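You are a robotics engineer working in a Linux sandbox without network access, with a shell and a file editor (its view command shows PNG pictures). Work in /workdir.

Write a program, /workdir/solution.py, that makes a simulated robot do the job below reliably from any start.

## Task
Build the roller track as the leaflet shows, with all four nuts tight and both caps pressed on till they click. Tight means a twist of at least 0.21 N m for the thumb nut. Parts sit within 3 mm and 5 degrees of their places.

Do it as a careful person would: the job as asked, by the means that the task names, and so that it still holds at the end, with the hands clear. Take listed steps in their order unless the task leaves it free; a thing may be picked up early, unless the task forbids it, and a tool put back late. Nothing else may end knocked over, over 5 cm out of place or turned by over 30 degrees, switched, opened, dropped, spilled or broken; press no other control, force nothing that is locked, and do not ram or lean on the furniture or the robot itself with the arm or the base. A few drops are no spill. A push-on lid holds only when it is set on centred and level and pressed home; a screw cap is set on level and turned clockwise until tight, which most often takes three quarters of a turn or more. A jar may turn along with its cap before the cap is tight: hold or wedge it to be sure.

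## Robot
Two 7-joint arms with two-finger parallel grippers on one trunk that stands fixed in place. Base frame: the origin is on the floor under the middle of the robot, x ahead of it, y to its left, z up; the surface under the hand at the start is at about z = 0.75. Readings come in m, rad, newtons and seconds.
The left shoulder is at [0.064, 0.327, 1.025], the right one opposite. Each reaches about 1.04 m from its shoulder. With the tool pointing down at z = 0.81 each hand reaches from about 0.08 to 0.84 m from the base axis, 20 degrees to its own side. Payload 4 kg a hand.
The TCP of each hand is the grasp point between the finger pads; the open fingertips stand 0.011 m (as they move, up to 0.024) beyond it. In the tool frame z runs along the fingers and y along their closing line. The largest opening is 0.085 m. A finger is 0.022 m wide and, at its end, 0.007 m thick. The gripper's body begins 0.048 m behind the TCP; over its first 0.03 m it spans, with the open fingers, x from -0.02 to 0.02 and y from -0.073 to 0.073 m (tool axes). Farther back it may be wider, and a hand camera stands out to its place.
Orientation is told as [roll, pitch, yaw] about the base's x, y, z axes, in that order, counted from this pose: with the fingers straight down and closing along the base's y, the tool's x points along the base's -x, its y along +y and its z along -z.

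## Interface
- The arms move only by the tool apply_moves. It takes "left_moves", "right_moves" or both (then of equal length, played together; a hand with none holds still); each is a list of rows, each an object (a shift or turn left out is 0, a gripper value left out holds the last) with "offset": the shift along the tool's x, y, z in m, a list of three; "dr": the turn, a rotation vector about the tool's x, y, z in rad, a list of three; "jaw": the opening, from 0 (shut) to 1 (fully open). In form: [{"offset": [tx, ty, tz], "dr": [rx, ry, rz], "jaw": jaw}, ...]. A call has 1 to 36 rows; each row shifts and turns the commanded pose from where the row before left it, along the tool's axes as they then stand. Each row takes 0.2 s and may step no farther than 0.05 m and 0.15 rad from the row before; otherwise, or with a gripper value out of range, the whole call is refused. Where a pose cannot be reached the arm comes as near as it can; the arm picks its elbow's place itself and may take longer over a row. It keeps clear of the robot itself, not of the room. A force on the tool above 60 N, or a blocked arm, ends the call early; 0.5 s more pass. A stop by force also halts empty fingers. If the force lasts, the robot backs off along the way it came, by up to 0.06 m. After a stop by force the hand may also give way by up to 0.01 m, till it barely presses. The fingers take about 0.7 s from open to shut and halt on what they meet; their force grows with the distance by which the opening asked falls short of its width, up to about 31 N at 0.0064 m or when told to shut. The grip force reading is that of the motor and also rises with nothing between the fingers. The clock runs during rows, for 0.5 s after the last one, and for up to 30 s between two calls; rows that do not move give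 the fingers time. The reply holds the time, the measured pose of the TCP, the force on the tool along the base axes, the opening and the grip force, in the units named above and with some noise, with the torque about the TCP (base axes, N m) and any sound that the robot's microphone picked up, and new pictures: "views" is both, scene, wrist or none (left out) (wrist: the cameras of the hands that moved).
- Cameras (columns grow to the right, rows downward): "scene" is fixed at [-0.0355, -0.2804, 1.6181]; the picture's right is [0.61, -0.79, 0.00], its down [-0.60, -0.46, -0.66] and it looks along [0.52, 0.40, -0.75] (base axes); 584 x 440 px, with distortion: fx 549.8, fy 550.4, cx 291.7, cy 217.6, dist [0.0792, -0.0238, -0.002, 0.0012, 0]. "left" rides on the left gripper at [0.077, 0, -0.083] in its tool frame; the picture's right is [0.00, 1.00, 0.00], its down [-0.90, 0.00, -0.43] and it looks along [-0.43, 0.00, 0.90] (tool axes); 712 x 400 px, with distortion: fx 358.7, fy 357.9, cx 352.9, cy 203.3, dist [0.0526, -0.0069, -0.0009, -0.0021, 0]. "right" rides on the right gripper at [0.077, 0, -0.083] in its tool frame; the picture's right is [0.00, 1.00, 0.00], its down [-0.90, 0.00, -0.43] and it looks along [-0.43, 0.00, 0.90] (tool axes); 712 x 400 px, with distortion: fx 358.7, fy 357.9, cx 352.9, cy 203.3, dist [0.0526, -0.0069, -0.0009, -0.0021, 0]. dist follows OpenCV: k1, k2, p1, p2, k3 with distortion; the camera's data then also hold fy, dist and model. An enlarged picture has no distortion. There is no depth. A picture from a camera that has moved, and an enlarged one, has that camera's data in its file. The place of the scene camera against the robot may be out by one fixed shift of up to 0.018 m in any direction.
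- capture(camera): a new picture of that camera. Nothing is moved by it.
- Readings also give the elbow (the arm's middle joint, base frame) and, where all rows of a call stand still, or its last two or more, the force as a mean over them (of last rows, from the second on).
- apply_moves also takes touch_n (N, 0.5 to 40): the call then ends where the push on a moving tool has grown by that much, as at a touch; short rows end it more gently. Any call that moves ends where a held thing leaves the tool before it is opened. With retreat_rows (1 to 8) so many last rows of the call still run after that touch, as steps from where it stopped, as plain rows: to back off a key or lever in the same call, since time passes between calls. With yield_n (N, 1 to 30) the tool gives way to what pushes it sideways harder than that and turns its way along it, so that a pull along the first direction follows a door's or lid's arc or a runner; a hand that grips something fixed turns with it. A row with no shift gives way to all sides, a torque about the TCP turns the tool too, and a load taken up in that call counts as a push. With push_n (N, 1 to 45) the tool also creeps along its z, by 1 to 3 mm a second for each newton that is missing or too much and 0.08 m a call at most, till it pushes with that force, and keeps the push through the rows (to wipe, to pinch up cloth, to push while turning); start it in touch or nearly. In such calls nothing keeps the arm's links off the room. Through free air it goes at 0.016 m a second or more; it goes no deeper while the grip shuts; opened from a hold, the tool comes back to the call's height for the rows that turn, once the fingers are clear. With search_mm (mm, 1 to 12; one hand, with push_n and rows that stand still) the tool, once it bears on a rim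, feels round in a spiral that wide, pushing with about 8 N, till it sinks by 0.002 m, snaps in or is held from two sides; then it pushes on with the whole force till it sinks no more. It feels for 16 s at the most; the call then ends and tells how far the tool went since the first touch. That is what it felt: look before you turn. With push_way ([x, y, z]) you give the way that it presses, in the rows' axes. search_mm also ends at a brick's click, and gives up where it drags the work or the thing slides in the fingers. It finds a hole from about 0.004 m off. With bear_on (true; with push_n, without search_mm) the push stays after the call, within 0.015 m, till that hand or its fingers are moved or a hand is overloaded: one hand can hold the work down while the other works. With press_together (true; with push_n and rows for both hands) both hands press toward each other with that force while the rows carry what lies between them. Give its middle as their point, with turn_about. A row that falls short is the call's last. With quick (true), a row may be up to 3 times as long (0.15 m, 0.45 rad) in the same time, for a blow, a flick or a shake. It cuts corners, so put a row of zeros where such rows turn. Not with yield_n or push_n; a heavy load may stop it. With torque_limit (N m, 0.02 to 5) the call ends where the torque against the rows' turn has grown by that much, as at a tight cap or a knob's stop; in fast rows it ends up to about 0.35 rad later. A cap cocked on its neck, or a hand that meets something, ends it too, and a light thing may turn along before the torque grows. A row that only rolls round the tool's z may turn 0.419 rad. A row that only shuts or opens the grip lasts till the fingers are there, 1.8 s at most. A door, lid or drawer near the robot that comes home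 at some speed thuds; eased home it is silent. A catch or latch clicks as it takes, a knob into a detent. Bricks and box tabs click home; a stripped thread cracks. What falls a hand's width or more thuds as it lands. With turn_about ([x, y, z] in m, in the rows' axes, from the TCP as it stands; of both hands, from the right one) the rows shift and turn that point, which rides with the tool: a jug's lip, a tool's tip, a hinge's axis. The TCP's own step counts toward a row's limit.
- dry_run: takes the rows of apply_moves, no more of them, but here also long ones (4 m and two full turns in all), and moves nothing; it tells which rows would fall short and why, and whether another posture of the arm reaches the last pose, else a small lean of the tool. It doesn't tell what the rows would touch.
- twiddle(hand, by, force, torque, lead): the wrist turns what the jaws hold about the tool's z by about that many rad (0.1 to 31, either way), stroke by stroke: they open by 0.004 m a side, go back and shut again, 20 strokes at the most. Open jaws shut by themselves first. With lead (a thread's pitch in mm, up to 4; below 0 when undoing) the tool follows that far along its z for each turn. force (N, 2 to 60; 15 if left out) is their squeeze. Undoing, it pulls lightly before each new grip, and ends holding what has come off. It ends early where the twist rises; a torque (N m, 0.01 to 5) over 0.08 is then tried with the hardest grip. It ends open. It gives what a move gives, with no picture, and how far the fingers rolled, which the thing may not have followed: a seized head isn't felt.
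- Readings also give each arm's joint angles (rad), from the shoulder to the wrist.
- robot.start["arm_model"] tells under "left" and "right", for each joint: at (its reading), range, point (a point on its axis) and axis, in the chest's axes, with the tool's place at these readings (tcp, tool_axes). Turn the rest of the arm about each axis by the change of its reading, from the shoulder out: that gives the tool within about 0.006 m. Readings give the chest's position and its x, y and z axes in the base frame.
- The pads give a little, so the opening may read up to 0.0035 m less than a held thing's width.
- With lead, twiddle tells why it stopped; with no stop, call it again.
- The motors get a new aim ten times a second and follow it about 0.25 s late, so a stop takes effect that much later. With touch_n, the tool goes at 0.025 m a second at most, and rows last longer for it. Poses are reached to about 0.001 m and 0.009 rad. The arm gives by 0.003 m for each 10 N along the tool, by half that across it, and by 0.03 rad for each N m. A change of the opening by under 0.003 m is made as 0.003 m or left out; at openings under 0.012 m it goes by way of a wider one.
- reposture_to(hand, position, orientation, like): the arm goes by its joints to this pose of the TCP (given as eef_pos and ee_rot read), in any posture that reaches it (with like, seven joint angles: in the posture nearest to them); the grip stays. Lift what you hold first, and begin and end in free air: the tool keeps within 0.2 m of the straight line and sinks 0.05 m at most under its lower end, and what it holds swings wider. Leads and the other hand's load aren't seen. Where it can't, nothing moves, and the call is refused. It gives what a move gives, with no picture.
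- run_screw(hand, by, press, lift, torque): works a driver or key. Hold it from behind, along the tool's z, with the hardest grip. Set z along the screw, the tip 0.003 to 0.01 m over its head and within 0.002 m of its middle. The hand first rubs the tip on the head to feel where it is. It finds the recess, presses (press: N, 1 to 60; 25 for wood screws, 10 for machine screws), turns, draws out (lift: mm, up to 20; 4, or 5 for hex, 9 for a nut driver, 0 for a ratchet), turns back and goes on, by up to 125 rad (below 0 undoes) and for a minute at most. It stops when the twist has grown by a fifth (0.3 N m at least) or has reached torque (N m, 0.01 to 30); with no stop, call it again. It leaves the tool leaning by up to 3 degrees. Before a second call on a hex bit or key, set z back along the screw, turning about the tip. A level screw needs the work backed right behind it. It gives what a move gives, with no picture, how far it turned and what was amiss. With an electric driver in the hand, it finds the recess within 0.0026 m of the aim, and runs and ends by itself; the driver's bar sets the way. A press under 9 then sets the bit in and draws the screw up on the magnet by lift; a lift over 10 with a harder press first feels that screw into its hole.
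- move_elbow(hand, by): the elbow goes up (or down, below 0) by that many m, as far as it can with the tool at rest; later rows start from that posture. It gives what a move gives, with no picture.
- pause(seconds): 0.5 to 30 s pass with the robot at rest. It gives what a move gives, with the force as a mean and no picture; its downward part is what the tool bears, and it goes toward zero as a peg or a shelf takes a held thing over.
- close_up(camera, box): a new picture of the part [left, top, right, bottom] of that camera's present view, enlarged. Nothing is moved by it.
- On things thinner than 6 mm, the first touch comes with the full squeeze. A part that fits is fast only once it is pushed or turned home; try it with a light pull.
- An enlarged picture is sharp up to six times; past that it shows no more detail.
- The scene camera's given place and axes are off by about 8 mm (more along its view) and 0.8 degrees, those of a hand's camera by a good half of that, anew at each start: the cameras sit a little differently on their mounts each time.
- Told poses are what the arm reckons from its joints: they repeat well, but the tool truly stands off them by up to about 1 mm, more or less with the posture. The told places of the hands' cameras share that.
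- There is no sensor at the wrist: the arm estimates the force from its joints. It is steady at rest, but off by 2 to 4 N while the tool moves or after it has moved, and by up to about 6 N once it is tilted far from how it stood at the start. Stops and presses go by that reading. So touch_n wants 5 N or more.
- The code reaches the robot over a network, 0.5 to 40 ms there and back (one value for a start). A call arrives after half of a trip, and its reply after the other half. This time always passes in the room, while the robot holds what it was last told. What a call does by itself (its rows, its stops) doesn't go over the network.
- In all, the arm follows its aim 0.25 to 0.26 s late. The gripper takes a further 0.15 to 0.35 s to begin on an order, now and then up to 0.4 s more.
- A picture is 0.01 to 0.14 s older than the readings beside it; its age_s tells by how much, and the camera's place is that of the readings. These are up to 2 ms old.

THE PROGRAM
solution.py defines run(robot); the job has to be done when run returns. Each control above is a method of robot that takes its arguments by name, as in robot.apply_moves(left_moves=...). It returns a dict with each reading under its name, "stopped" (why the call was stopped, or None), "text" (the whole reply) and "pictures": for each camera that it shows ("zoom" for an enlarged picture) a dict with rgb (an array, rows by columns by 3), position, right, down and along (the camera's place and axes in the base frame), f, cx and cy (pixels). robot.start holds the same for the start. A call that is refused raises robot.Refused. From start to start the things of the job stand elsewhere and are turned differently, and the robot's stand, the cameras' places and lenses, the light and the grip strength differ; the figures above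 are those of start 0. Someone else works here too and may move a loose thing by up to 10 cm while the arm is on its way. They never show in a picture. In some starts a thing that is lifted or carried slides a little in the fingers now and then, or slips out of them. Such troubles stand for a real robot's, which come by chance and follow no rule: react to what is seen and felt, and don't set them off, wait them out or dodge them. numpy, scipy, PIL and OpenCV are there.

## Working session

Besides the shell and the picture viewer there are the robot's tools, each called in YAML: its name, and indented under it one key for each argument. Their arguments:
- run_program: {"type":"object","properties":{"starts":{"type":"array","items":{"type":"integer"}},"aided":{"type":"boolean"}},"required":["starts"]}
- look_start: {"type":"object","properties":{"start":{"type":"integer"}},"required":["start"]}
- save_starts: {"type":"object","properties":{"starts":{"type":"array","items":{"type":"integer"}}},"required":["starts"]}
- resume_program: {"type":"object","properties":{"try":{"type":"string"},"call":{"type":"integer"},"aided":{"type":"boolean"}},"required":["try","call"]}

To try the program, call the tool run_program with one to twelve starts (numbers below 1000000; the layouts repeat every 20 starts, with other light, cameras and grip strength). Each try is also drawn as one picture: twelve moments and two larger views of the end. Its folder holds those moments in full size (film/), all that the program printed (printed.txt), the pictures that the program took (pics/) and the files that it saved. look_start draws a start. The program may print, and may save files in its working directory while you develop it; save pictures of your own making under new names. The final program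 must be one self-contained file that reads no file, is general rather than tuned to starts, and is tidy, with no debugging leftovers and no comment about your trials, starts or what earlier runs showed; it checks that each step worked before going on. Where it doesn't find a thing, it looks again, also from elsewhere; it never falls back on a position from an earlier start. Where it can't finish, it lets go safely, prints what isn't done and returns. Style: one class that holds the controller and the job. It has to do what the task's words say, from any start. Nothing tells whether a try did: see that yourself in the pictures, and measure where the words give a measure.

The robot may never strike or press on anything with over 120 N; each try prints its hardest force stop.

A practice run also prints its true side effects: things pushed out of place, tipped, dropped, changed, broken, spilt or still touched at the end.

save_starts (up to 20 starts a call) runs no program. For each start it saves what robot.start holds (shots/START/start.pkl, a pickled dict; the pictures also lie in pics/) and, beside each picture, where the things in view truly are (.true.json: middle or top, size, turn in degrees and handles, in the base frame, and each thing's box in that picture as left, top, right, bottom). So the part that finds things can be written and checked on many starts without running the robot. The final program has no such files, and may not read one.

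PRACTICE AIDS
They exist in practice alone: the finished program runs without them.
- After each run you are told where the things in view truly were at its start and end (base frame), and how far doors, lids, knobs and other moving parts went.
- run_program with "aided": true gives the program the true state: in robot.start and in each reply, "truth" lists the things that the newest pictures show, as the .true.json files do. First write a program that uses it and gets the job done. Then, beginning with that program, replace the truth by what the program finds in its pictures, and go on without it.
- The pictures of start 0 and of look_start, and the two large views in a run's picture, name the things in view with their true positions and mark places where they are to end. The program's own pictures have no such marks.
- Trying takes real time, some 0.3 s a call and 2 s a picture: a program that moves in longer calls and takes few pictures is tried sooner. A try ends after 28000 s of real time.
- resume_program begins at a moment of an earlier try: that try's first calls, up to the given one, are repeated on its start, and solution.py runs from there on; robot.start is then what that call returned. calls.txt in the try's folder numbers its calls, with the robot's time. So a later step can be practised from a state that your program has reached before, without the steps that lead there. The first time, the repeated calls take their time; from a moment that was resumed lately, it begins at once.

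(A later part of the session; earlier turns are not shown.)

```bash
cd /workdir; cat src/e_plan.py
```

```text
    # ------------------------------------------------------------ planning grips

    def relief(self, without):
        """A height map of the other known things and of the board, or of the table round a part that lies flat on it.

        It comes twice: as it is, for the fingers, and with everything widened, for the rest of the hand.
        """
        heights = np.full(np.array(self.grid.shape[:2]) * round(CELL / FINE), self.surface, np.float32)
        bottom = placed(without.pose, without.kind.corners)[:, 2].min()
        if bottom < self.surface - 0.004 and abs(without.pose[2, :3]).max() > 0.995:
            cv2.circle(heights, np.ravel(self.cells(without.pose[None, :3, 3]))[::-1].tolist(), round(0.06 / FINE), bottom, -1)
        for thing in self.known():
            for each in thing.kind.pieces if thing is not without else ():
                corners = placed(thing.pose, each.corners)
                patch = tuple(slice(*ends) for ends in self.cells(np.array([corners.min(0) - 0.002, corners.max(0) + 0.003])))
                feet = np.dstack([self.grid[0, 0] + FINE * np.dstack(np.mgrid[patch]), 0 * heights[patch]])
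                enter, leave = span(faces_at(thing.pose, each), feet, UP, 0.001)
                heights[patch] = np.maximum(heights[patch], np.where(enter < leave, leave - 0.001, 0))
        return heights, cv2.dilate(heights, np.ones((13, 13)))

    def cells(self, points):
        """The rows and columns of the height map under points."""
        return tuple(np.rint((np.clip(points[:, :2], self.grid[0, 0], self.grid[-1, -1]) - self.grid[0, 0]) / FINE).astype(int).T)

    def needed_lift(self, tool, fingers, heights):
        """By how much a tool pose has to be raised for the hand to clear everything."""
        tips, body = placed(tool, fingers), placed(tool, HAND_BODY)
        return max(0, np.max(heights[0][self.cells(tips)] - tips[:, 2]) + 0.0025,
                   np.max(heights[1][self.cells(body)] - body[:, 2]) + 0.004)

    def grips(self, part, ends, final):
        """The ways to hold a part at both ends of a carry, easiest for the arm first, as yet without regard to things near."""
        kind, options = part.kind, []
        shifts = [0] + [side * shift for shift in kind.shifts for side in (-1, 1)]
        for hand, (roll, width), pitch, shift in product(SIDE, zip((0, QUARTER), kind.widths), range(0, 360, 10), shifts):
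            waist = np.array([0 if kind.round else shift, 0, kind.waist])
            grip = pose(waist, roll * X) @ pose(turn=np.radians(pitch) * Y)
            grip = grip @ pose((shift - waist[0], 0, kind.bite - tip_length(width)))
            strains = [self.end_costs(hand, kind, end @ grip, lift) for end, lift in zip(ends, (0.04, kind.entry + 0.01))]
            strains[0] += 0.1 * abs(self.posture(hand, ends[0] @ grip).twist - self.posture(hand, self.tool(hand)).twist)
            if final:
                strains[1][(ends[1] @ grip)[:, 2, 2] > -0.75] = np.inf
            for room in (0.011, 0.005):
                extra = 0.15 * (hand in self.parked) + (room < 0.01) + (shift != 0) * (0.8 + 10 * abs(shift))
                options.append(Record(least=extra + strains[0].min() + strains[1].min(), extra=extra, strains=strains,
                                      hand=hand, width=width, room=room, waist=waist, grip=grip))
        return sorted((each for each in options if np.isfinite(each.least)), key=lambda each: each.least)

    def plan(self, part, goals, final=True):
        """The best way for one hand to take a part from where it lies to one of some poses, or None.

        A part goes to its seat (`final`) only in a grip near its middle that leans little.
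        """
        kind, best = part.kind, None
        heights = self.relief(part)
        ends = [part.pose @ kind.twins, np.vstack([goal @ kind.twins for goal in goals])]
        for option in self.grips(part, ends, final):
            if best and option.least > best.cost:
                break
            fingers = filling(finger_blocks(option.width + option.room), 0.004)
            chosen, cost, grip = [], option.extra, option.grip
            for end, strains in zip(ends, option.strains):
                order = [k for k in np.argsort(strains)[:20] if np.isfinite(strains[k])]
                lifts = np.array([self.needed_lift(end[k] @ grip, fingers, heights) for k in order])
                pick = np.argmin(strains[order] + 80 * lifts)
                chosen.append(end[order[pick]])
                grip = inv(chosen[-1]) @ raised(chosen[-1] @ grip, lifts[pick])
                cost += strains[order[pick]] + 80 * lifts[pick]
            waist = placed(inv(grip), option.waist)
            spare = tip_length(option.width) - waist[2] - kind.least_bite
            holds = spare >= 0 and abs(waist[0]) < 0.009 and abs(waist[1]) < 0.004
            if holds and self.body_clears(kind, grip) and (best is None or cost < best.cost):
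                grip = grip @ pose(waist[1] * Y)
                best = Record(cost=cost, hand=option.hand, part=part, width=option.width, room=option.room, spare=spare,
                              tool=chosen[0] @ grip, grip=inv(grip), start=chosen[0], goal=chosen[1], final=final)
        return best and self.with_lookout(best, heights)

    def with_lookout(self, plan, heights):
        """Adds to a plan the pose above it from which the hand, with its fingers well apart, takes its last look."""
        lift = self.needed_lift(plan.tool, filling(finger_blocks(plan.width + 0.03), 0.004), heights[1:] * 2)
        plan.over = self.within_reach(plan.hand, self.backed_off(plan.tool, max(HOVER, lift + 0.005)))
        return plan

    def end_costs(self, hand, kind, tools, lift):
        """The cost of holding a part in tool poses; hand and wrist keep over the work and on the robot's side of it."""
        camera, wrist = tools @ [0.1, 0, -0.1, 1], tools @ [0, 0, -self.hand_length, 1]
        behind = np.maximum(camera[:, 0], tools[:, 0, 3] + 0.075 * abs(tools[:, 0, 1])) - self.back_edge
        beside = np.maximum(abs(wrist[:, 1] - self.frame.pose[1, 3]), abs(camera[:, 1] - self.frame.pose[1, 3]) - 0.05) - 0.46
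        level = abs(tools[:, 2, 1]) < (0.6 if kind is ROLLER else 0.3)
        return np.where(level, self.strain(hand, tools, lift) + 8 * np.maximum(behind, 0) + 20 * np.maximum(beside, 0), np.inf)

    @staticmethod
    def body_clears(kind, grip):
        points = placed(grip, HAND_BODY)
        return not any(np.any(np.all(points @ each.faces[:, :3].T < each.faces[:, 3] + 0.002, axis=1))
                       for each in kind.pieces)

    def elbow_room(self, part, ways, lane=0.0):
        """For each cell of the top view and each way to turn a part: how far it would lie there from all but even wood.

        A `lane` of that half width, from the frame to the robot, counts as taken.
        """
        masks, rooms = [], []
        for view in self.overview:
            colours = np.log(cv2.GaussianBlur(view.rgb, (0, 0), 1.5) * self.gain[view.hand] + 0.06)
            even = cv2.morphologyEx(colours, cv2.MORPH_GRADIENT, np.ones((7, 7))).max(2) < 0.14
            masks.append(np.float32(even & (colours[..., 2] - colours[..., 0] < -0.15)))
        others, loose = [self.relief(without)[0][::3, ::3] > self.surface + 0.003 for without in (part, self.frame)]
        shaded = cv2.dilate(np.uint8(others | loose), np.ones((27, 27))) > 0
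        bare = (shaded | (self.top_view(self.overview, self.surface, masks) > 0.4)) & ~others
        bare &= abs(self.grid[..., 1] - self.frame.pose[1, 3]) >= lane
        room = CELL * cv2.distanceTransform(np.uint8(bare), cv2.DIST_L2, 5)
        for way in ways:
            corners = np.rint((part.kind.corners @ way[:3, :3].T)[:, 1::-1] / CELL + 50).astype(np.int32)
            rooms.append(cv2.erode(room, cv2.fillConvexPoly(np.zeros((101, 101), np.uint8), cv2.convexHull(corners), 1)))
        return np.dstack(rooms)

    def free_places(self, part, rest):
        """For each of the three best spots beside the frame's path, the poses in which a part can lie there in a given way."""
        ways = spins(1 if part.kind.round and rest[2, 2] > 0.99 else 12) @ rest
        rooms = self.elbow_room(part, ways, 0.175)
        room, offset = rooms.max(2), self.grid - self.frame.pose[:2, 3]
        score = np.minimum(room, 0.065) - 0.2 * norm(offset + (0.06, 0), axis=-1) - 0.1 * norm(self.grid - part.pose[:2, 3], axis=-1)
        score[(room < 0.012) | (self.grid[..., 0] > self.back_edge - 0.03)] = -np.inf
        for _ in range(3):
            cell = np.unravel_index(np.argmax(score), score.shape)
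            if np.isfinite(score[cell]):
                yield pose((*self.grid[cell], self.surface)) @ ways[rooms[cell] > 0.7 * min(room[cell], 0.03)]
                score[norm(self.grid - self.grid[cell], axis=-1) < 0.05] = -np.inf

    def plan_aside(self, part):
        """A way to lay a part on a free spot, the right way up or a quarter turn nearer to that; or None."""
        for rest in part.kind.rests[:1 if part.kind is RAIL else 2]:
            for places in self.free_places(part, rest):
                plan = self.plan(part, places, final=False)
                if plan:
                    return plan
        return None

    def plan_drag(self, part):
        """A way to slide a part away from things that leave no room for the fingers, with the fingertips on top of it."""
        middle, heights = part.pose[:3, 3], self.relief(part)
        room = np.minimum(self.elbow_room(part, [part.pose])[..., 0], 0.04).repeat(3, 0).repeat(3, 1)
        shifts = np.vstack([ring(distance, 0, count=16) for distance in (0.015, 0.025, 0.035)])
        rooms = np.array([room[self.cells(middle + share * shifts)] for share in (0, 0.3, 0.65, 1, 1)])
        best = np.argmax(rooms.sum(0))
        top = (*middle[:2], placed(part.pose, part.kind.corners)[:, 2].max() + tip_length(0))
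        tools = np.array([tool_pose(top, yaw) @ pose(side * X) for side in (0, -0.008, 0.008)
                          for yaw in np.arctan2(shifts[best, 1], shifts[best, 0]) + np.arange(24) * np.pi / 12])
        fingers = filling(finger_blocks(0), 0.004)
        extra = np.array([np.inf if self.needed_lift(tool, fingers, heights) else 50 * norm(tool[:3, 3] - top) for tool in tools])
        cost, hand, tool = min(((cost, hand, tool) for hand in SIDE for cost, tool in
                                zip(self.end_costs(hand, part.kind, tools, 0.04) + extra, tools)), key=lambda each: each[0])
        if rooms[-1, best] < rooms[0, best] + 0.005 or np.isinf(cost):
            raise RuntimeError(f'there is no way to grip the {part.kind.name} as it lies')
        return self.with_lookout(Record(hand=hand, part=part, width=0.02, tool=tool, grip=None, final=False,
                                        goal=nudged(part.pose, shifts[best])), heights)
```

```bash
cd /workdir; cat src/f_job.py; cat dev/wrap.py dev/inject.py
```

```text
    # ------------------------------------------------------------ handling parts

    def approach(self, part, seat=None, limit=np.inf):
        """Brings a hand over a loose part, and looks and plans again until the plan fits what it sees.

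        The plan takes the part to a seat if one is given and that costs less than `limit`, otherwise to a free spot.
        """
        for looks in range(5):
            plan = seat is not None and self.plan(part, [self.frame.pose @ seat])
            if not plan or plan.cost > limit:
                plan = self.plan_aside(part) or plan or self.plan_drag(part)
            error = inv(self.tool(plan.hand)) @ plan.over
            if looks and plan.hand not in self.parked and norm(error[:3, 3]) < 0.012 and norm(turn_of(error)) < 0.3:
                return plan
            self.travel(plan.hand, plan.over, jaw=plan.width + 0.03)
            part.views = part.views[-3:] + [self.look(plan.hand, part)]
            spot, needed = part.pose[:3, 3], 0.25 if self.doubts(part) else 0.45
            if self.identify(part).scores[-1] < needed:
                self.misses.append(spot)
                raise RuntimeError(f'the {part.kind.name} is not where it was')
        raise RuntimeError(f'the {part.kind.name} looks different each time')

    @staticmethod
    def backed_off(tool, distance):
        """A tool pose drawn upward in the plane of the finger pads."""
        return nudged(tool, distance * unit(UP - tool[2, 1] * tool[:3, 1]))

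    def holds(self, plan):
        return abs(self.opening(plan.hand) - plan.width + 0.0005) < 0.003

    def close_on(self, plan):
        """Lowers the fingers round a part, as far as they will go, and closes them on it."""
        hand, name = plan.hand, plan.part.kind.name
        self.glide(hand, plan.over, jaw=plan.width + plan.room)
        self.glide(hand, self.backed_off(plan.tool, 0.02), step=0.005, touch_n=15)
        if self.move(hand, plan.tool, step=0.005, touch_n=7):
            if norm((self.tool(hand) - plan.tool)[:3, 3]) > max(plan.spare, 0.003):
                raise RuntimeError(f'the fingers met something above the {name}')
            self.move(hand, self.backed_off(self.tool(hand), 0.002))
        self.set_jaws(hand, 0)
        if not self.holds(plan):
            raise RuntimeError(f'the fingers did not close on the {name} as they should')

    def pick_up(self, plan):
        self.close_on(plan)
        tool = self.tool(plan.hand)
        plan.grip[:3, 3] += (inv(tool) @ plan.tool)[:3, 3] * [1, 0, 1]
        plan.grip = nudged(plan.grip, turn=turn_of(inv(tool) @ plan.tool) * Y)
        self.held = plan
        self.parts = [part for part in self.parts if part is not plan.part]
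        self.glide(plan.hand, self.backed_off(tool, 0.02), step=0.005, touch_n=12)

    def measure_in_hand(self):
        """Finds where the held part is now: it may have slid in the fingers."""
        plan = self.held
        tool, part = self.tool(plan.hand), plan.part
        if not self.holds(plan):
            raise RuntimeError(f'the {part.kind.name} has slipped')
        part.pose = tool @ plan.grip
        view = self.look(plan.hand, part)

        def fit(along, down, swing, slide=(0, 0, 0)):
            if part.kind is ROLLER:    # the one end that shows tells next to nothing of its height and tilt
                down, swing = 0.0005, 1e-5
            return self.fit(part.kind, part.pose, [view], [along, 0.0007, down, 0.01, swing, 0.005], 0.0035,
                            axes=tool[:3, :3], slide=tool[:3, :3] @ slide)

        kept = fit(0.0008, 0.002, 0.01)
        slid = max((fit(0.004, 0.007, 0.12, (x, 0, z)) for x in (-0.005, 0, 0.005) for z in (0, 0.006)),
                   key=lambda each: each.evidence)
        best = slid if slid.support > kept.support + 0.07 else kept
        if best.support < 0.4:
            raise RuntimeError(f'the {part.kind.name} does not sit in the fingers as it should')
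        plan.grip = inv(tool) @ best.pose

    def withdraw(self, hand, room=0.011):
        """Opens the fingers by `room`, and draws the hand up."""
        self.set_jaws(hand, self.opening(hand) + room)
        self.move(hand, self.within_reach(hand, self.backed_off(self.tool(hand), 0.025)), step=0.013)
        self.move(hand, self.within_reach(hand, raised(self.tool(hand), 0.05)), jaw=0.06)

    def let_go(self, room):
        plan, self.held = self.held, None
        plan.part.pose, plan.part.views = self.tool(plan.hand) @ plan.grip, []
        self.parts.append(plan.part)
        self.withdraw(plan.hand, room)

    def lay_down(self, where):
        """Sets the held part down at a pose on the table, feeling for the surface."""
        hand = self.held.hand
        target = where @ inv(self.held.grip)
        self.travel(hand, raised(target, 0.02))
        self.move(hand, raised(target, -0.012), step=0.003, touch_n=6)
        self.let_go(self.held.room)

    def drag(self, plan):
        """Slides a part along under the closed fingertips."""
        hand, part = plan.hand, plan.part
        self.glide(hand, plan.over, jaw=0)
        self.move(hand, raised(plan.tool, -0.004), step=0.005, touch_n=7)
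        if (self.tool(hand) - plan.tool)[2, 3] > 0.005:
            raise RuntimeError(f'the fingers met something above the {part.kind.name}')
        self.move(hand, nudged(self.tool(hand), (plan.goal - part.pose)[:3, 3]), step=0.002, push_n=8)
        self.move(hand, raised(self.tool(hand), 0.02), step=0.01)
        self.withdraw(hand)
        part.pose = plan.goal

    def set_aside(self, plan):
        """Moves a part to a free spot, and looks how it lies there."""
        if plan.grip is None:
            self.drag(plan)
        else:
            self.pick_up(plan)
            self.lay_down(plan.goal)
        plan.part.views = [self.look(plan.hand, plan.part)]
        self.identify(plan.part)

    def insert(self, seat):
        """Lowers the held part into its seat, after measuring both it and the frame from just above."""
        plan = self.held
        hand, kind = plan.hand, plan.part.kind
        twin = min(kind.twins, key=lambda each: norm(self.frame.pose @ seat @ each - plan.goal))

        def aim(height):
            return raised(self.frame.pose @ seat @ twin @ inv(plan.grip), height)

        def gap():
            return (self.tool(hand) - aim(0))[2, 3]

        for height in (0.06 if kind is ROLLER else 0.012, 0.06, 0.012):    # from higher up, more of the frame shows
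            self.travel(hand, self.within_reach(hand, aim(kind.entry + height)))
            self.measure_in_hand()
            self.track_frame(self.look(hand))
            self.move(hand, aim(kind.entry + 0.005), aim(-0.004), step=0.004, touch_n=7)
            caught = kind is ROLLER
            if not caught and (kind.home or gap() > 0.0025) and self.holds(plan):
                caught = 'two sides' in self.push(hand, 8, search_mm=2.5)
            if -0.0045 < gap() < (0.7 * min(kind.entry, 0.0105) if caught else 0.0025) and self.holds(plan):
                plan.part.seat, self.put_in[kind.name, *seat[:2, 3]] = seat, plan.part
                return self.let_go(0.011 if kind is ROLLER else 0.024)
        raise RuntimeError(f'the {kind.name} does not go into its seat')

    def shows_in(self, seat, part, hand):
        """Whether a close look shows a part in a seat."""
        self.track_frame(self.look(hand))
        part.views = [self.look(hand, part)]
        return self.sits(part, seat)

    # ------------------------------------------------------------ the steps of the job

    def fit_part(self, kind, seat):
        """Fetches the loose part of a kind that is nearest to the work, turns it over if need be, and seats it."""
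        loose = [part for part in self.parts if part.kind is kind and part.seat is None]
        if not loose:
            raise RuntimeError(f'no loose {kind.name} is in sight')
        loose.sort(key=lambda each: norm((each.pose - self.frame.pose)[:2, 3]))
        part = next((each for each in loose if self.plan(each, [self.frame.pose @ seat])), loose[self.surveys % len(loose)])
        for limit in (3, np.inf, np.inf, np.inf):
            plan = self.approach(part, seat, limit)
            if plan.final:
                self.pick_up(plan)
                self.insert(seat)
                if not self.shows_in(seat, part, plan.hand):
                    raise RuntimeError(f'the {kind.name} is not in its seat')
                return
            self.set_aside(plan)
        raise RuntimeError(f'the {kind.name} could not be turned the right way up')

    def upright_grip(self, point):
        """The hand and the upright tool pose that reach a point most easily, and how hard that is."""
        tools = np.array([tool_pose(point, yaw) for yaw in np.arange(24) * np.pi / 12])
        costs = {hand: self.strain(hand, tools, 0.02) + 0.3 * (1 + tools[:, 0, 0]) + 0.1 * (hand in self.parked) for hand in SIDE}
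        hand = min(costs, key=lambda each: costs[each].min())
        return hand, tools[np.argmin(costs[hand])], costs[hand].min()

    def draw_nearer(self):
        """Slides the work toward the robot by its near rail if a stud is out of reach, after clearing the way."""
        way = -self.frame.pose[:3, 0] * np.sign(self.frame.pose[0, 0])

        def spare_reach(shift):
            tools = [tool_pose((self.frame.pose @ seat)[:3, 3] + shift * way + 0.045 * UP, 0) for seat in NUT.seats]
            stretch = max(min(norm(self.posture(hand, tool).way) for hand in SIDE) for tool in tools)
            return self.upper_arm + self.forearm - stretch

        def in_the_way(part):
            corners = placed(part.pose, part.kind.corners) - self.frame.pose[:3, 3]
            across, ahead = corners @ np.cross(way, UP), corners @ way - FRAME.plan_size[0] / 2
            return across.min() < 0.18 and across.max() > -0.18 and ahead.mean() > 0 and ahead.min() < distance + 0.04

        if spare_reach(0) > 0.013:
            return
        distance = next((each for each in np.arange(0, 0.14, 0.005) if spare_reach(each) > 0.035), 0.14)
        if any(map(in_the_way, self.parts)):
            self.survey()    # for the room that the rollers have left
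        for part in list(filter(in_the_way, self.parts)):
            self.set_aside(self.approach(part))
        rail = min(self.seated(RAIL), key=lambda part: part.pose[0, 3], default=None)
        plan = rail and self.plan(rail, [rail.pose])
        if plan:
            hand = plan.hand
            self.travel(hand, plan.over, jaw=plan.width + 0.03)
            self.close_on(plan)
            start = self.tool(hand)
            goal = nudged(start, (distance + 0.007) * way)
            self.move(hand, goal, step=0.006)
            self.move_frame(nudged(self.frame.pose, (self.tool(hand) - start)[:3, 3] * [1, 1, 0]))
            self.move(hand, nudged(self.tool(hand), (self.tool(hand) - goal)[:3, 3]))    # takes the strain off the arm
            self.withdraw(hand, 0.03)
            self.survey()

    def twist(self, nut, hand, by):
        """Turns a nut with the fingers, by so much at the most, and tells whether it stopped at the torque asked for."""
        down = PITCH * np.clip(nut.turned / (2 * np.pi), 0, 4)
        grip = (self.frame.pose @ nut.seat)[:3, 3] + (tip_length(0.028) - 0.005 - down) * UP
        self.move(hand, tool_pose(grip, yaw_and_lean(self.tool(hand), 0)[0]), step=0.005, touch_n=7)
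        text = self.call('twiddle', hand=hand, by=by, lead=np.sign(by) * 1000 * PITCH, torque=TIGHT)['text']
        nut.turned += np.sign(by) * abs(float(re.search(r'rolled: *(\S+)', text)[1]))
        return 'rose to the torque' in text

    def screw_down(self, nut):
        """Turns a nut that sits on its stud down until it is tight; one that binds early is backed off again."""
        hand, tool, _ = self.upright_grip(nut.pose[:3, 3] + 0.02 * UP)
        self.travel(hand, raised(tool, 0.03), jaw=0.045)
        self.track_frame(self.look(hand))
        tight = any(self.twist(nut, hand, 20) for _ in range(6))
        self.withdraw(hand, 0.02)
        home = pose((*nut.seat[:2, 3], NUT.home))
        low = self.shows_in(home, nut, hand)
        if not tight or not (low or nut.turned > 25):
            if not low:
                self.travel(hand, raised(tool, 0.03), jaw=0.045)
                self.twist(nut, hand, -min(nut.turned + 2, 20))
                nut.turned = 0.0
            raise RuntimeError('a thumb nut did not run down its stud')
        nut.seat, nut.home = home, True

    def press_home(self, cap):
        """Presses a cap that sits on its peg with the closed fingertips until it clicks."""
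        hand, tool, _ = self.upright_grip(cap.pose[:3, 3] + (0.011 + tip_length(0)) * UP)
        self.travel(hand, raised(tool, 0.02), jaw=0)
        self.glide(hand, tool, step=0.01)
        clicked = any('snap' in self.push(hand, force) for force in (20, 30, 40, 45))
        self.move(hand, raised(self.tool(hand), 0.01))
        self.withdraw(hand)
        home = pose((*cap.seat[:2, 3], CAP.home))
        if not clicked and not self.shows_in(raised(home, -0.002), cap, hand):
            raise RuntimeError('a cap did not click')
        cap.seat, cap.home = home, True

    def open_seats(self, kind):
        return [seat for seat in kind.seats if all(norm((seat - part.seat)[:2, 3]) > 0.01 for part in self.seated(kind))]

    def build(self):
        """Does, in the leaflet's order, whatever is not yet done."""
        for kind in LEAFLET_ORDER:
            while self.open_seats(kind):
                if (kind is RAIL or kind is NUT) and self.seated(RAIL):
                    self.draw_nearer()
                self.fit_part(kind, min(self.open_seats(kind), key=lambda seat: round((self.frame.pose @ seat)[0, 3], 1)))
            for part in self.seated(kind):
                if kind.home and not part.home:
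                    self.screw_down(part) if kind is NUT else self.press_home(part)

    def put_back(self):
        """Lays what a hand still holds down where it came from."""
        self.call('pause', seconds=1)
        if self.held and self.opening(self.held.hand) > 0.008:
            self.lay_down(self.held.start)

    def attempt(self, step, *arguments):
        """Takes a step and tells whether it worked."""
        try:
            step(*arguments)
        except (RuntimeError, ValueError, self.robot.Refused) as trouble:
            self.report(trouble)
            return False
        return True

    def report(self, trouble):
        print(f'At {self.state["time"]:.0f} s: {trouble}.')

    def run(self):
        """Works until the job is done or has stopped getting any further, and leaves the hands clear."""
        furthest, setbacks = 0, 0
        while not (self.attempt(self.survey) and self.attempt(self.build)):
            self.attempt(self.put_back)
            self.held = None
            for hand in SIDE.keys() - self.parked:
                self.attempt(self.withdraw, hand)
            progress = sum(1 + part.home for part in self.seated())
            furthest, setbacks = max(furthest, progress), 1 if progress > furthest else setbacks + 1
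            if setbacks == PATIENCE:
                break
        for hand in SIDE:
            self.attempt(self.park, hand)
        for kind in LEAFLET_ORDER:
            missing = len(kind.seats) - sum(part.home or not kind.home for part in self.seated(kind))
            if missing:
                print(f'Not done: {missing} of {len(kind.seats)} {kind.name}s.')


def run(robot):
    RollerTrack(robot).run()


# ======================= development wrapper (not part of the final program)
import pickle, time, traceback
np.set_printoptions(precision=4, suppress=True, linewidth=200)
NAMES = {'frame': 'track frame', 'roller': 'steel roller', 'cap': 'peg cap'}
class Dev(RollerTrack):
    def __init__(s, robot):
        s.log = open('log.pkl', 'wb'); s.n = 0; s.f = open('trace.txt', 'w', buffering=1); s.truth = robot.start.get('truth'); s.t0 = time.time()
        super().__init__(robot)
    def p(s, *a): print(f'#{s.n} t{s.state["time"]:.0f}', *a, file=s.f)
    def call(s, control, **k):
        s.n += 1; r = super().call(control, **k)
        if r.get('truth'): s.truth = r['truth']
        if r.get('pictures'):
            pickle.dump({**{a: b for a, b in s.state.items() if a not in ('pictures', 'arm_model')}, 'truth': r.get('truth'), 'pictures': r['pictures'], 'call': control, 'args': k, 'n': s.n, 'world': s.world()}, s.log); s.log.flush()
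        else:
            h = 'right' if control == 'pause' else k.get('hand') or [a for a in SIDE if a + '_moves' in k][0]; L = s.state
            extra = ' | '.join(l for l in r['text'].split('\n') if not l.startswith(('left_', 'right_', 'time', 'chest')) and 'joints allow' not in l)
            s.p('   ', control[:5], h[0], np.array(L[h + '_eef_pos']), np.round(L[h + '_ee_rot'], 2), 'F', L[h + '_force'], 'Mz', L[h + '_moment'][2], 'w', L[h + '_width'], 'q', np.round(L[h + '_joint angles'], 1), extra[:260])
        return r
    def world(s):
        return dict(frame=s.frame and s.frame.pose.copy(), mount={h: m.copy() for h, m in s.mount.items()}, gain=dict(s.gain), surface=s.surface,
                    parts=[(p.kind.name, p.pose.copy(), p.seat) for p in s.parts], held=s.held and (s.held.part.kind.name, s.held.hand, s.held.grip.copy()))
    def err(s, kind, T):
        ts = [t for t in s.truth or [] if t['name'] == NAMES.get(kind.name, kind.name)]
        if not ts: return ''
        c = T[:3, 3] + (0.0395 * UP if kind is FRAME else 0); t = min(ts, key=lambda t: norm(np.array(t['centre']) - c))
        return f'err {np.round((c - t["centre"]) * 1e3, 1)} true yaw {t["yaw"]} tilt {t["tilt"]}'
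    def desc(s, kind, T): return f'{kind.name} {T[:3, 3]} z{np.round(T[:3, 2], 2)} x{np.round(T[:2, 0], 3)} {s.err(kind, T)}'
    def fit(s, *a, **k):
        s.prevfit = getattr(s, 'lastfit', None); s.lastfit = super().fit(*a, **k); s.fits.append(s.lastfit); return s.lastfit
    def calibrate(s, h):
        super().calibrate(h); s.p('calib', h, np.round(s.mount[h][:3, 3] * 1e3, 1), np.round(turn_of(s.mount[h]) * 1e3, 1), 'sup %.2f' % max(s.lastfit.support, 0), s.desc(FRAME, s.frame.pose))
    def survey(s):
        s.insurvey = True
        try: super().survey()
        finally: s.insurvey = False
        s.p('survey', s.desc(FRAME, s.frame.pose), [(k.name[:5], [round(float(p.score), 2) for p in s.parts if p.kind is k and p.seat is None]) for k in LEAFLET_ORDER])
    def identify(s, part):
        r = super().identify(part)
        if not s.insurvey: s.p('identify', 'sup %.2f' % r.support, r.scores.round(2), s.desc(part.kind, part.pose))
        return r
    def report(s, t): s.p('TROUBLE', t); super().report(t)
    insurvey = False; fits = []
    def track_frame(s, view, *a):
        b = s.frame.pose.copy(); s.fits = []; super().track_frame(view, *a)
        s.p('track', 'sup %.2f' % max(f.support for f in s.fits), np.round((s.frame.pose - b)[:3, 3] * 1e3, 1), 'yaw %.1f' % (turn_of(s.frame.pose)[2] * 1e3), s.err(FRAME, s.frame.pose))
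    def plan(s, part, *a, **k):
        t = time.time(); r = super().plan(part, *a, **k)
        s.p('plan', part.kind.name, k, '%.1fs' % (time.time() - t), r and (r.hand, round(float(r.cost), 2), 'pick', np.round(np.degrees(np.hstack(yaw_and_lean(r.tool, 0))[:3])), 'place', np.round(np.degrees(np.hstack(yaw_and_lean(r.goal @ inv(r.grip), 0))[:3])), 'grip', np.round(r.grip[:3, 3] * 1e3, 1), r.room)); return r
    def plan_drag(s, part):
        r = super().plan_drag(part); s.p('plandrag', part.kind.name, r.hand, (r.goal - part.pose)[:3, 3], 'yaw %.0f' % np.degrees(yaw_and_lean(r.tool, 0)[0]), (r.tool - part.pose)[:3, 3]); return r
    def measure_in_hand(s):
        b = s.held.grip.copy(); s.fits = []
        try: super().measure_in_hand()
        finally:
            g = s.held.grip; s.p('inhand', 'sup', np.round([f.support for f in s.fits], 2), np.round((g - b)[:3, 3] * 1e3, 1), np.round(turn_of(g @ inv(b)) * 1e3), s.desc(s.held.part.kind, s.tool(s.held.hand) @ g))
    def sits(s, part, seat):
        r = None
        try: r = super().sits(part, seat); return r
        finally: s.p('review' if s.insurvey else 'confirm', r, 'sup %.2f' % s.lastfit.support, np.round((s.lastfit.pose - s.frame.pose @ seat)[:3, 3] * 1e3, 1), s.desc(part.kind, s.lastfit.pose))
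def run(robot):
    d = Dev(robot)
    try: d.run()
    except Exception: print(traceback.format_exc()[-700:]); d.p(traceback.format_exc())
    finally: print('sim', d.state['time'], 'real', round(time.time() - d.t0), 'calls', d.n)

import os
START = int(os.getcwd().split('start')[-1].split('_')[0]) if 'start' in os.getcwd() else -1
DROPS = {62: [('thumb nut', 3, .85), ('cap', 1, .5)], 64: [('end stop', 1, .5), ('cap', 2, .9)], 66: [('thumb nut', 1, .6), ('end stop', 1, .9)],
         60: [('roller', 2, .3), ('guide rail', 1, .5)], 61: [('roller', 1, .8)], 73: [('roller', 5, .7)], 72: [('guide rail', 2, .6), ('thumb nut', 4, .7)],
         75: [('roller', 6, .05), ('guide rail', 1, .9)]}.get(START, [])
DRAGS = {67: ['end stop']}.get(START, [])
class Dev(Dev):
    def insert(s, seat):
        k = s.held.part.kind; h = s.held.hand
        for d in DROPS:
            if d[0] == k.name and d[1] == len(s.seated(k)) + 1:
                DROPS.remove(d); now = s.tool(h); goal = s.held.goal @ inv(s.held.grip); f = d[2]
                a = np.hstack([now[:3, 3], *yaw_and_lean(now, s.posture(h, now).bearing + s.posture(h, now).twist)]); b = np.hstack([goal[:3, 3], *yaw_and_lean(goal, s.posture(h, goal).bearing + s.posture(h, goal).twist)])
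                c = a + f * (b - a); c[2] = s.surface + (TRAVEL if f > .1 else .09)
                s.travel(h, s.within_reach(h, tool_pose(c[:3], c[3], c[4:]))); s.set_jaws(h, .06); s.set_jaws(h, 0)
                raise RuntimeError(f'INJECTED drop of {k.name}')
        super().insert(seat)
    def approach(s, part, *a):
        if part.kind.name in DRAGS:
            DRAGS.remove(part.kind.name); s.plan = s.plan_aside = lambda *a, **k: None
            try: return super().approach(part, *a)
            finally: del s.plan, s.plan_aside
        return super().approach(part, *a)
```

```bash
cd /workdir; cat dev/calls.sh; dev/calls.sh 015_start62 685 708 250; echo; dev/calls.sh 015_start64 514 532 250
```

```text
#!/bin/bash
# calls.sh RUN first last [width]
awk -v a=$2 -v b=$3 '{n=substr($1,2)+0; if(n>=a&&n<=b)print}' /workdir/runs/$1/trace.txt | sed -E 's/  */ /g; s/ true yaw.*//; s/array//g; s/Mz [-0-9.]* //' | cut -c1-${4:-230}
#685 t1870 apply l [0.4804 0.1608 1.0404] [-0. -0.01 1.58] F [-0.5, -0.9, 0.4] w 0.0853 q [-0.1 0.4 -0.7 1.4 0.3 1.4 0.9] 
#687 t1871 apply l [ 0.4791 -0.021 1.0398] [-0. 0. 1.57] F [-1.0, 0.0, 0.8] w 0.0853 q [ 0.4 0.7 -0.7 1. 0.4 1.5 0.6] 
#689 t1874 apply l [0.3599 0.0808 1.0401] [-0.01 -0. 0.2 ] F [-1.4, -0.4, -0.5] w 0.0853 q [-0.1 0.4 -1.2 1.6 0.4 1.4 1.8] 
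#690 t1874 review True sup 0.84 [-0.2 0. -0.9] cap [ 0.569 -0.1769 0.8367] z[ 0. -0. 1.] x[1. 0.022] err [-1. -0.9 -1.3]
#690 t1874 survey frame [ 0.6108 -0.023 0.7566] z[0. 0. 1.] x[1. 0.022] err [-1.2 0. -0.9]
#690 t1874 plan cap {} 0.2s None
#690 t1874 plan cap {} 0.2s None
#690 t1874 plan cap {'final': False} 0.2s ('right', 5.62, 'pick', ([-18., -12., -38.]), 'place', ([-60., 43., 25.]), 'grip', ([-1.2, 0. , 26.6]), 0.011)
#691 t1892 repos l [0.3396 0.4807 1.0305] [0. 0. 1.57] F [-0.3, -0.5, 1.3] w 0.0853 q [-1.1 0.1 -0.6 1.8 0. 1.2 2. ] 
#692 t1895 apply r [ 0.6078 -0.4575 0.9014] [ 0. -0.7 -0.31] F [-0.5, 2.1, 0.7] w 0.0464 q [ 0.2 0.5 0.5 2.1 1. -0.2 2. ] 
#693 t1896 apply r [ 0.6078 -0.4571 0.8365] [ 0. -0.7 -0.31] F [-1.6, 0.9, 1.1] w 0.0464 q [ 0.3 0.7 0.7 2.1 0.8 -0.4 2.1] 
#694 t1896 identify sup 0.75 [0.64 0.76 0.63 0.68] cap [ 0.6252 -0.4624 0.7565] z[-0.99 0.12 -0. ] x[ 0. -0.] err [-0.8 -0.4 -1.5]
#694 t1896 plan cap {} 0.2s None
#694 t1896 plan cap {'final': False} 0.2s ('right', 5.28, 'pick', ([ -7., -5., -40.]), 'place', ([-60., 43., 25.]), 'grip', ([-1.2, -0. , 26.6]), 0.011)
#695 t1906 apply r [ 0.607 -0.4605 0.8363] [-0.67 -0.2 1.16] F [0.3, 1.9, 1.0] w 0.0272 q [-0.8 0.8 -0.7 2.1 -0.8 -0.5 -0.8] 
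#696 t1908 apply r [ 0.6069 -0.4614 0.8362] [ 0. -0.7 -0.13] F [-0.1, 1.1, 1.2] w 0.0272 q [-1. 1. -1.1 2.1 -1. -0.7 -1.6] 
#697 t1910 apply r [ 0.6069 -0.4604 0.7959] [ 0. -0.7 -0.12] F [0.0, 1.0, 1.1] w 0.0272 q [-1. 1.1 -1.1 2.1 -0.8 -0.8 -1.7] 
#698 t1912 apply r [ 0.607 -0.4597 0.7767] [ 0. -0.7 -0.13] F [-0.3, 0.9, 0.7] w 0.0272 q [-1. 1.2 -1. 2.1 -0.8 -0.8 -1.7] 
#699 t1913 apply r [ 0.6076 -0.4605 0.7768] [-0. -0.7 -0.13] F [-1.5, 1.4, 0.8] w 0.0156 q [-1. 1.2 -1. 2.1 -0.8 -0.8 -1.7] 
#700 t1914 apply r [ 0.6075 -0.4598 0.7967] [ 0. -0.7 -0.13] F [-0.6, 1.5, 0.9] w 0.0156 q [-1. 1.1 -1.1 2.1 -0.9 -0.8 -1.7] 
#701 t1922 apply r [ 0.5968 -0.3436 0.9009] [-0.47 0.09 -2.82] F [-1.5, 2.1, 1.9] w 0.0156 q [-0.8 1.4 -1.8 1.2 -2.1 -1.6 2.9] 
#702 t1924 apply r [ 0.5949 -0.3343 0.9016] [-0.5 0.19 -2.57] F [-1.3, 0.9, 0.4] w 0.0156 q [-0.6 1.7 -2.4 1.2 -1.7 -2.1 3.1] right hand out of reach, approached as far as the arm can: row 3 (row 3: joint 6, 7 at its end (1 is at the shoulder); short
#702 t1924 TROUBLE the right hand did not get where it was going (None)
#703 t1925 pause r [ 0.5949 -0.3345 0.9015] [-0.51 0.19 -2.57] F [-1.3, 0.8, 0.3] w 0.0156 q [-0.6 1.7 -2.4 1.2 -1.7 -2.1 3.1] 
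#704 t1933 apply r [ 0.6071 -0.4604 0.9016] [ 0. -0.7 -0.13] F [-0.1, -0.5, 0.9] w 0.0156 q [-1. 1.5 -1.9 2.1 -1.1 -1.5 -1.1] 
#705 t1934 apply r [ 0.6077 -0.4606 0.7965] [ 0. -0.7 -0.13] F [-0.7, 1.9, 0.7] w 0.0156 q [-1.1 1.7 -1.7 2.1 -0.9 -1.4 -1.2] 
#706 t1937 apply r [ 0.6073 -0.4611 0.7769] [-0. -0.69 -0.12] F [0.7, -0.4, 1.6] w 0.0156 q [-1.1 1.7 -1.6 2.1 -0.8 -1.4 -1.1] stopped in row 10 (right hand): the force on the tool changed by as much as was asked; the commanded pose now lies on the r
#707 t1938 apply r [ 0.6074 -0.4611 0.7769] [-0. -0.69 -0.12] F [0.6, -0.3, 1.6] w 0.0264 q [-1.1 1.7 -1.6 2.1 -0.8 -1.4 -1.1] 
#708 t1939 apply r [ 0.6073 -0.4595 0.8023] [-0. -0.69 -0.12] F [-0.4, 1.5, -0.1] w 0.0264 q [-1.1 1.7 -1.7 2.1 -0.9 -1.4 -1.2] 

#514 t1554 repos l [0.3397 0.4808 1.0302] [-0. 0. 1.57] F [0.7, -1.4, 0.4] w 0.0852 q [-1. 0.1 -0.6 1.8 0. 1.2 2. ] 
#515 t1562 apply r [ 0.5688 -0.3732 0.9145] [-0.29 -0.56 0.5 ] F [0.0, -2.9, 2.0] w 0.06 q [-0.3 0.4 -0.2 2.2 -0.6 0. -2. ] 
#516 t1563 apply r [ 0.5938 -0.3612 0.9019] [ 0.05 -0.7 -0.08] F [0.9, -1.6, 1.8] w 0.06 q [-0.4 0.5 -0.5 2.2 -0.7 -0.2 -2.3] 
#517 t1564 apply r [ 0.5945 -0.3615 0.8444] [ 0.04 -0.7 -0.08] F [0.2, -1.6, 0.9] w 0.06 q [-0.5 0.7 -0.6 2.2 -0.6 -0.4 -2.4] 
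#518 t1564 identify sup 0.83 [0.68 0.66 0.74 0.84] end stop [ 0.6048 -0.3581 0.7678] z[ 0.06 0.99 -0.1 ] x[-0.998 0.057] err [ 0.8 0.9 -0.2]
#518 t1564 plan end stop {} 0.4s None
#518 t1564 plan end stop {'final': False} 0.4s None
#518 t1564 plan end stop {'final': False} 0.3s None
#518 t1564 plan end stop {'final': False} 0.4s None
#518 t1564 plan end stop {'final': False} 0.4s ('right', 4.75, 'pick', ([ -1., -7., -40.]), 'place', ([ 90., -50., 0.]), 'grip', ([ 3.4, 0. , 21.4]), 0.011)
#519 t1575 apply r [ 0.5951 -0.3514 0.8448] [ 0.69 -0.13 -1.55] F [3.1, 0.0, 0.8] w 0.06 q [ 0.6 0.7 0.9 2.2 0.8 -0.5 0.6] 
#520 t1578 apply r [ 0.5944 -0.3499 0.8459] [-0.13 -0.69 0.03] F [0.0, -3.2, 1.5] w 0.06 q [ 0.9 1. 1.3 2.2 1.1 -0.8 1.7] 
#521 t1578 identify sup 0.49 [0.24 0.12 0.57 0.77] end stop [ 0.6071 -0.3569 0.7643] z[ 0.06 1. -0. ] x[-0.998 0.057] err [ 3.1 2.1 -3.7]
#521 t1578 plan end stop {} 0.4s None
#521 t1578 plan end stop {'final': False} 0.4s None
#521 t1578 plan end stop {'final': False} 0.4s None
#521 t1578 plan end stop {'final': False} 0.4s None
#521 t1578 plan end stop {'final': False} 0.4s ('right', 4.78, 'pick', ([ -3., -2., -40.]), 'place', ([ 90., -50., 0.]), 'grip', ([ 3.9, -0. , 21.9]), 0.011)
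#522 t1584 apply r [ 0.5951 -0.3561 0.8434] [-0. -0.7 -0.06] F [2.2, -3.5, 0.7] w 0.0408 q [ 0.8 1. 1.3 2.2 1.1 -0.9 1.7] 
#523 t1586 apply r [ 0.5961 -0.3556 0.803 ] [ 0. -0.7 -0.06] F [0.6, -4.5, 0.3] w 0.0408 q [ 0.7 1.1 1.2 2.3 0.9 -1. 1.8] 
#524 t1587 apply r [ 0.5964 -0.3569 0.7835] [ 0. -0.7 -0.05] F [-2.1, -3.2, 2.5] w 0.0408 q [ 0.7 1.1 1.2 2.3 0.9 -1. 1.8] 
#525 t1588 apply r [ 0.5964 -0.3568 0.7836] [ 0. -0.7 -0.05] F [-2.0, -3.0, 2.1] w 0.03 q [ 0.7 1.1 1.2 2.3 0.9 -1. 1.8] 
#526 t1590 apply r [ 0.5962 -0.3562 0.8042] [ 0. -0.7 -0.05] F [2.2, -2.1, -0.8] w 0.03 q [ 0.7 1.1 1.2 2.3 0.9 -1. 1.8] 
#527 t1598 apply r [ 0.5926 -0.3146 0.9405] [0.56 0.43 2.8 ] F [-1.0, -4.2, 1.2] w 0.03 q [ 1. 1.5 2. 1.5 2.1 -1.5 -3. ] 
#528 t1599 apply r [ 0.5911 -0.3137 0.9402] [0.52 0.52 2.62] F [-0.7, -2.8, -1.6] w 0.03 q [ 0.7 1.8 2.6 1.4 1.7 -2. -3.1] right hand out of reach, approached as far as the arm can: row 3 (row 3: joint 6, 7 at its end (1 is at the shoulder); short by
#528 t1599 TROUBLE the right hand did not get where it was going (None)
#529 t1600 pause r [ 0.5911 -0.3134 0.9403] [0.52 0.52 2.62] F [-0.5, -2.5, -1.6] w 0.03 q [ 0.7 1.8 2.6 1.4 1.7 -2. -3.1] 
#530 t1608 apply r [ 0.596 -0.3564 0.9447] [ 0. -0.7 -0.06] F [-0.4, -1.4, 1.2] w 0.03 q [ 0.8 1.4 2.1 2.1 1.3 -1.7 1.2] 
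#531 t1610 apply r [ 0.5966 -0.3566 0.8035] [ 0. -0.7 -0.06] F [2.1, -3.3, 0.6] w 0.03 q [ 0.8 1.7 1.8 2.3 0.9 -1.6 1.3] 
#532 t1612 apply r [ 0.5974 -0.356 0.7834] [-0.01 -0.7 -0.05] F [1.7, -3.1, 2.8] w 0.03 q [ 0.8 1.7 1.7 2.3 0.9 -1.6 1.3] stopped in row 9 (right hand): the force on the tool changed by as much as was asked; the commanded pose now lies on the row's l
```

```bash
cd /workdir; for f in runs/*/trace.txt; do grep -n -i -E "left the|leaves|no longer|slip|lost" $f | grep -v TROUBLE | head -3 | while IFS=: read n rest; do echo "== $f"; sed -n "$((n-1)),${n}p" $f | sed -E 's/  */ /g; s/array//g; s/Mz [-0-9.]* //; s/q \[[^]]*\]//' | cut -c1-200; done; done | head -60
```

```text
== runs/012_start26/trace.txt
#373 t614 apply l [ 0.5175 -0.0103 0.8097] [-0. 0.52 1.58] F [-1.9, -0.1, -1.2] w 0.0189  
#374 t616 apply l [ 0.5859 -0.0061 0.9017] [0.01 0.52 1.58] F [0.2, -2.9, -1.6] w 0.0  heard: thud | stopped in row 5 (left hand): the held thing left the tool; the commanded pose is now the measured 
== runs/014_start47/trace.txt
#370 t1297 apply r [ 0.6576 -0.2069 0.7961] [ 0.01 -0. -1.07] F [-0.6, 2.0, -0.4] w 0.0161  
#371 t1299 apply r [ 0.5521 -0.1644 0.901 ] [ 0. 0. -1.92] F [0.2, 1.1, 0.1] w 0.0  heard: thud | stopped in row 10 (right hand): the held thing left the tool; the commanded pose is now the measured o
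== runs/014_start48/trace.txt
#309 t521 apply r [ 0.4939 -0.3648 0.8 ] [-0. -0. 3.12] F [0.6, 2.5, 1.8] w 0.0276  
#310 t524 apply r [ 0.526 -0.2665 0.8991] [ 0. -0. -2.4] F [1.0, 1.7, 1.0] w 0.0  stopped in row 9 (right hand): the held thing left the tool; the commanded pose is now the measured one
== runs/014_start54/trace.txt
#245 t386 apply l [ 0.4144 -0.2112 0.805 ] [0. 0. 1.96] F [-0.8, -0.3, -0.9] w 0.0276  
#246 t388 apply l [ 0.4989 -0.1182 0.9026] [-0. 0. 1.53] F [1.2, 1.1, 0.8] w 0.0  heard: thud | stopped in row 7 (left hand): the held thing left the tool; the commanded pose is now the measured one
== runs/014_start54/trace.txt
#306 t500 apply l [ 0.5129 -0.1584 0.8021] [0. 0.88 0.91] F [3.2, -0.6, 1.1] w 0.0272  
#307 t506 apply l [ 0.4619 -0.1163 0.9024] [ 0.54 -0.34 -2.53] F [3.0, 0.3, 0.2] w 0.0  heard: thud | stopped in row 29 (left hand): the held thing left the tool; the commanded pose is now the measure
== runs/015_start62/trace.txt
#289 t468 apply r [ 0.5834 -0.2538 0.8049] [ 0. 0. -2.1] F [-0.8, 1.3, -1.3] w 0.0281  
#290 t469 apply r [ 0.5405 -0.1447 0.901 ] [ 0. -0. -2.48] F [-2.0, 0.6, -1.1] w 0.0  heard: thud | stopped in row 7 (right hand): the held thing left the tool; the commanded pose is now the measured 
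== runs/015_start64/trace.txt
#381 t777 apply r [ 0.5087 -0.1586 0.8402] [-0. 0. 0.94] F [0.6, -1.8, -0.5] w 0.0416  
#382 t803 twidd r [ 0.5084 -0.1599 0.8392] [-0. -0.01 2.12] F [-0.4, -1.3, 0.4] w 0.0424  fingers rolled: 1.466 | strokes: 3 | stopped: it turns too hard, or the strokes slip, at about 0.39 N m
== runs/015_start65/trace.txt
#483 t1496 apply r [ 0.793 -0.2222 0.807 ] [-0.12 -0.45 -0.92] F [-0.5, -1.7, -1.1] w 0.0201  
#484 t1498 apply r [ 0.7659 -0.2322 0.9016] [-0.08 -0.45 -0.82] F [-0.5, -0.6, -1.4] w 0.0  stopped in row 5 (right hand): the held thing left the tool; the commanded pose is now the measured one
== runs/015_start67/trace.txt
#171 t260 apply l [0.3687 0.0307 0.8039] [ 0. -0. 1.57] F [1.1, 0.7, 0.4] w 0.0188  
#172 t261 apply l [0.3896 0.0347 0.9022] [ 0. -0. 1.57] F [2.0, 1.7, -0.8] w 0.0  stopped in row 4 (left hand): the held thing left the tool; the commanded pose is now the measured one
== runs/015_start72/trace.txt
#190 t287 apply l [ 0.4167 -0.0157 0.8037] [0. 0.18 1.57] F [-0.7, -1.0, -1.4] w 0.0187  
#191 t288 apply l [ 0.5018 -0.013 0.902 ] [0.01 0.18 1.57] F [-0.6, -2.5, -1.3] w 0.0  heard: thud | stopped in row 6 (left hand): the held thing left the tool; the commanded pose is now the measured 
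```

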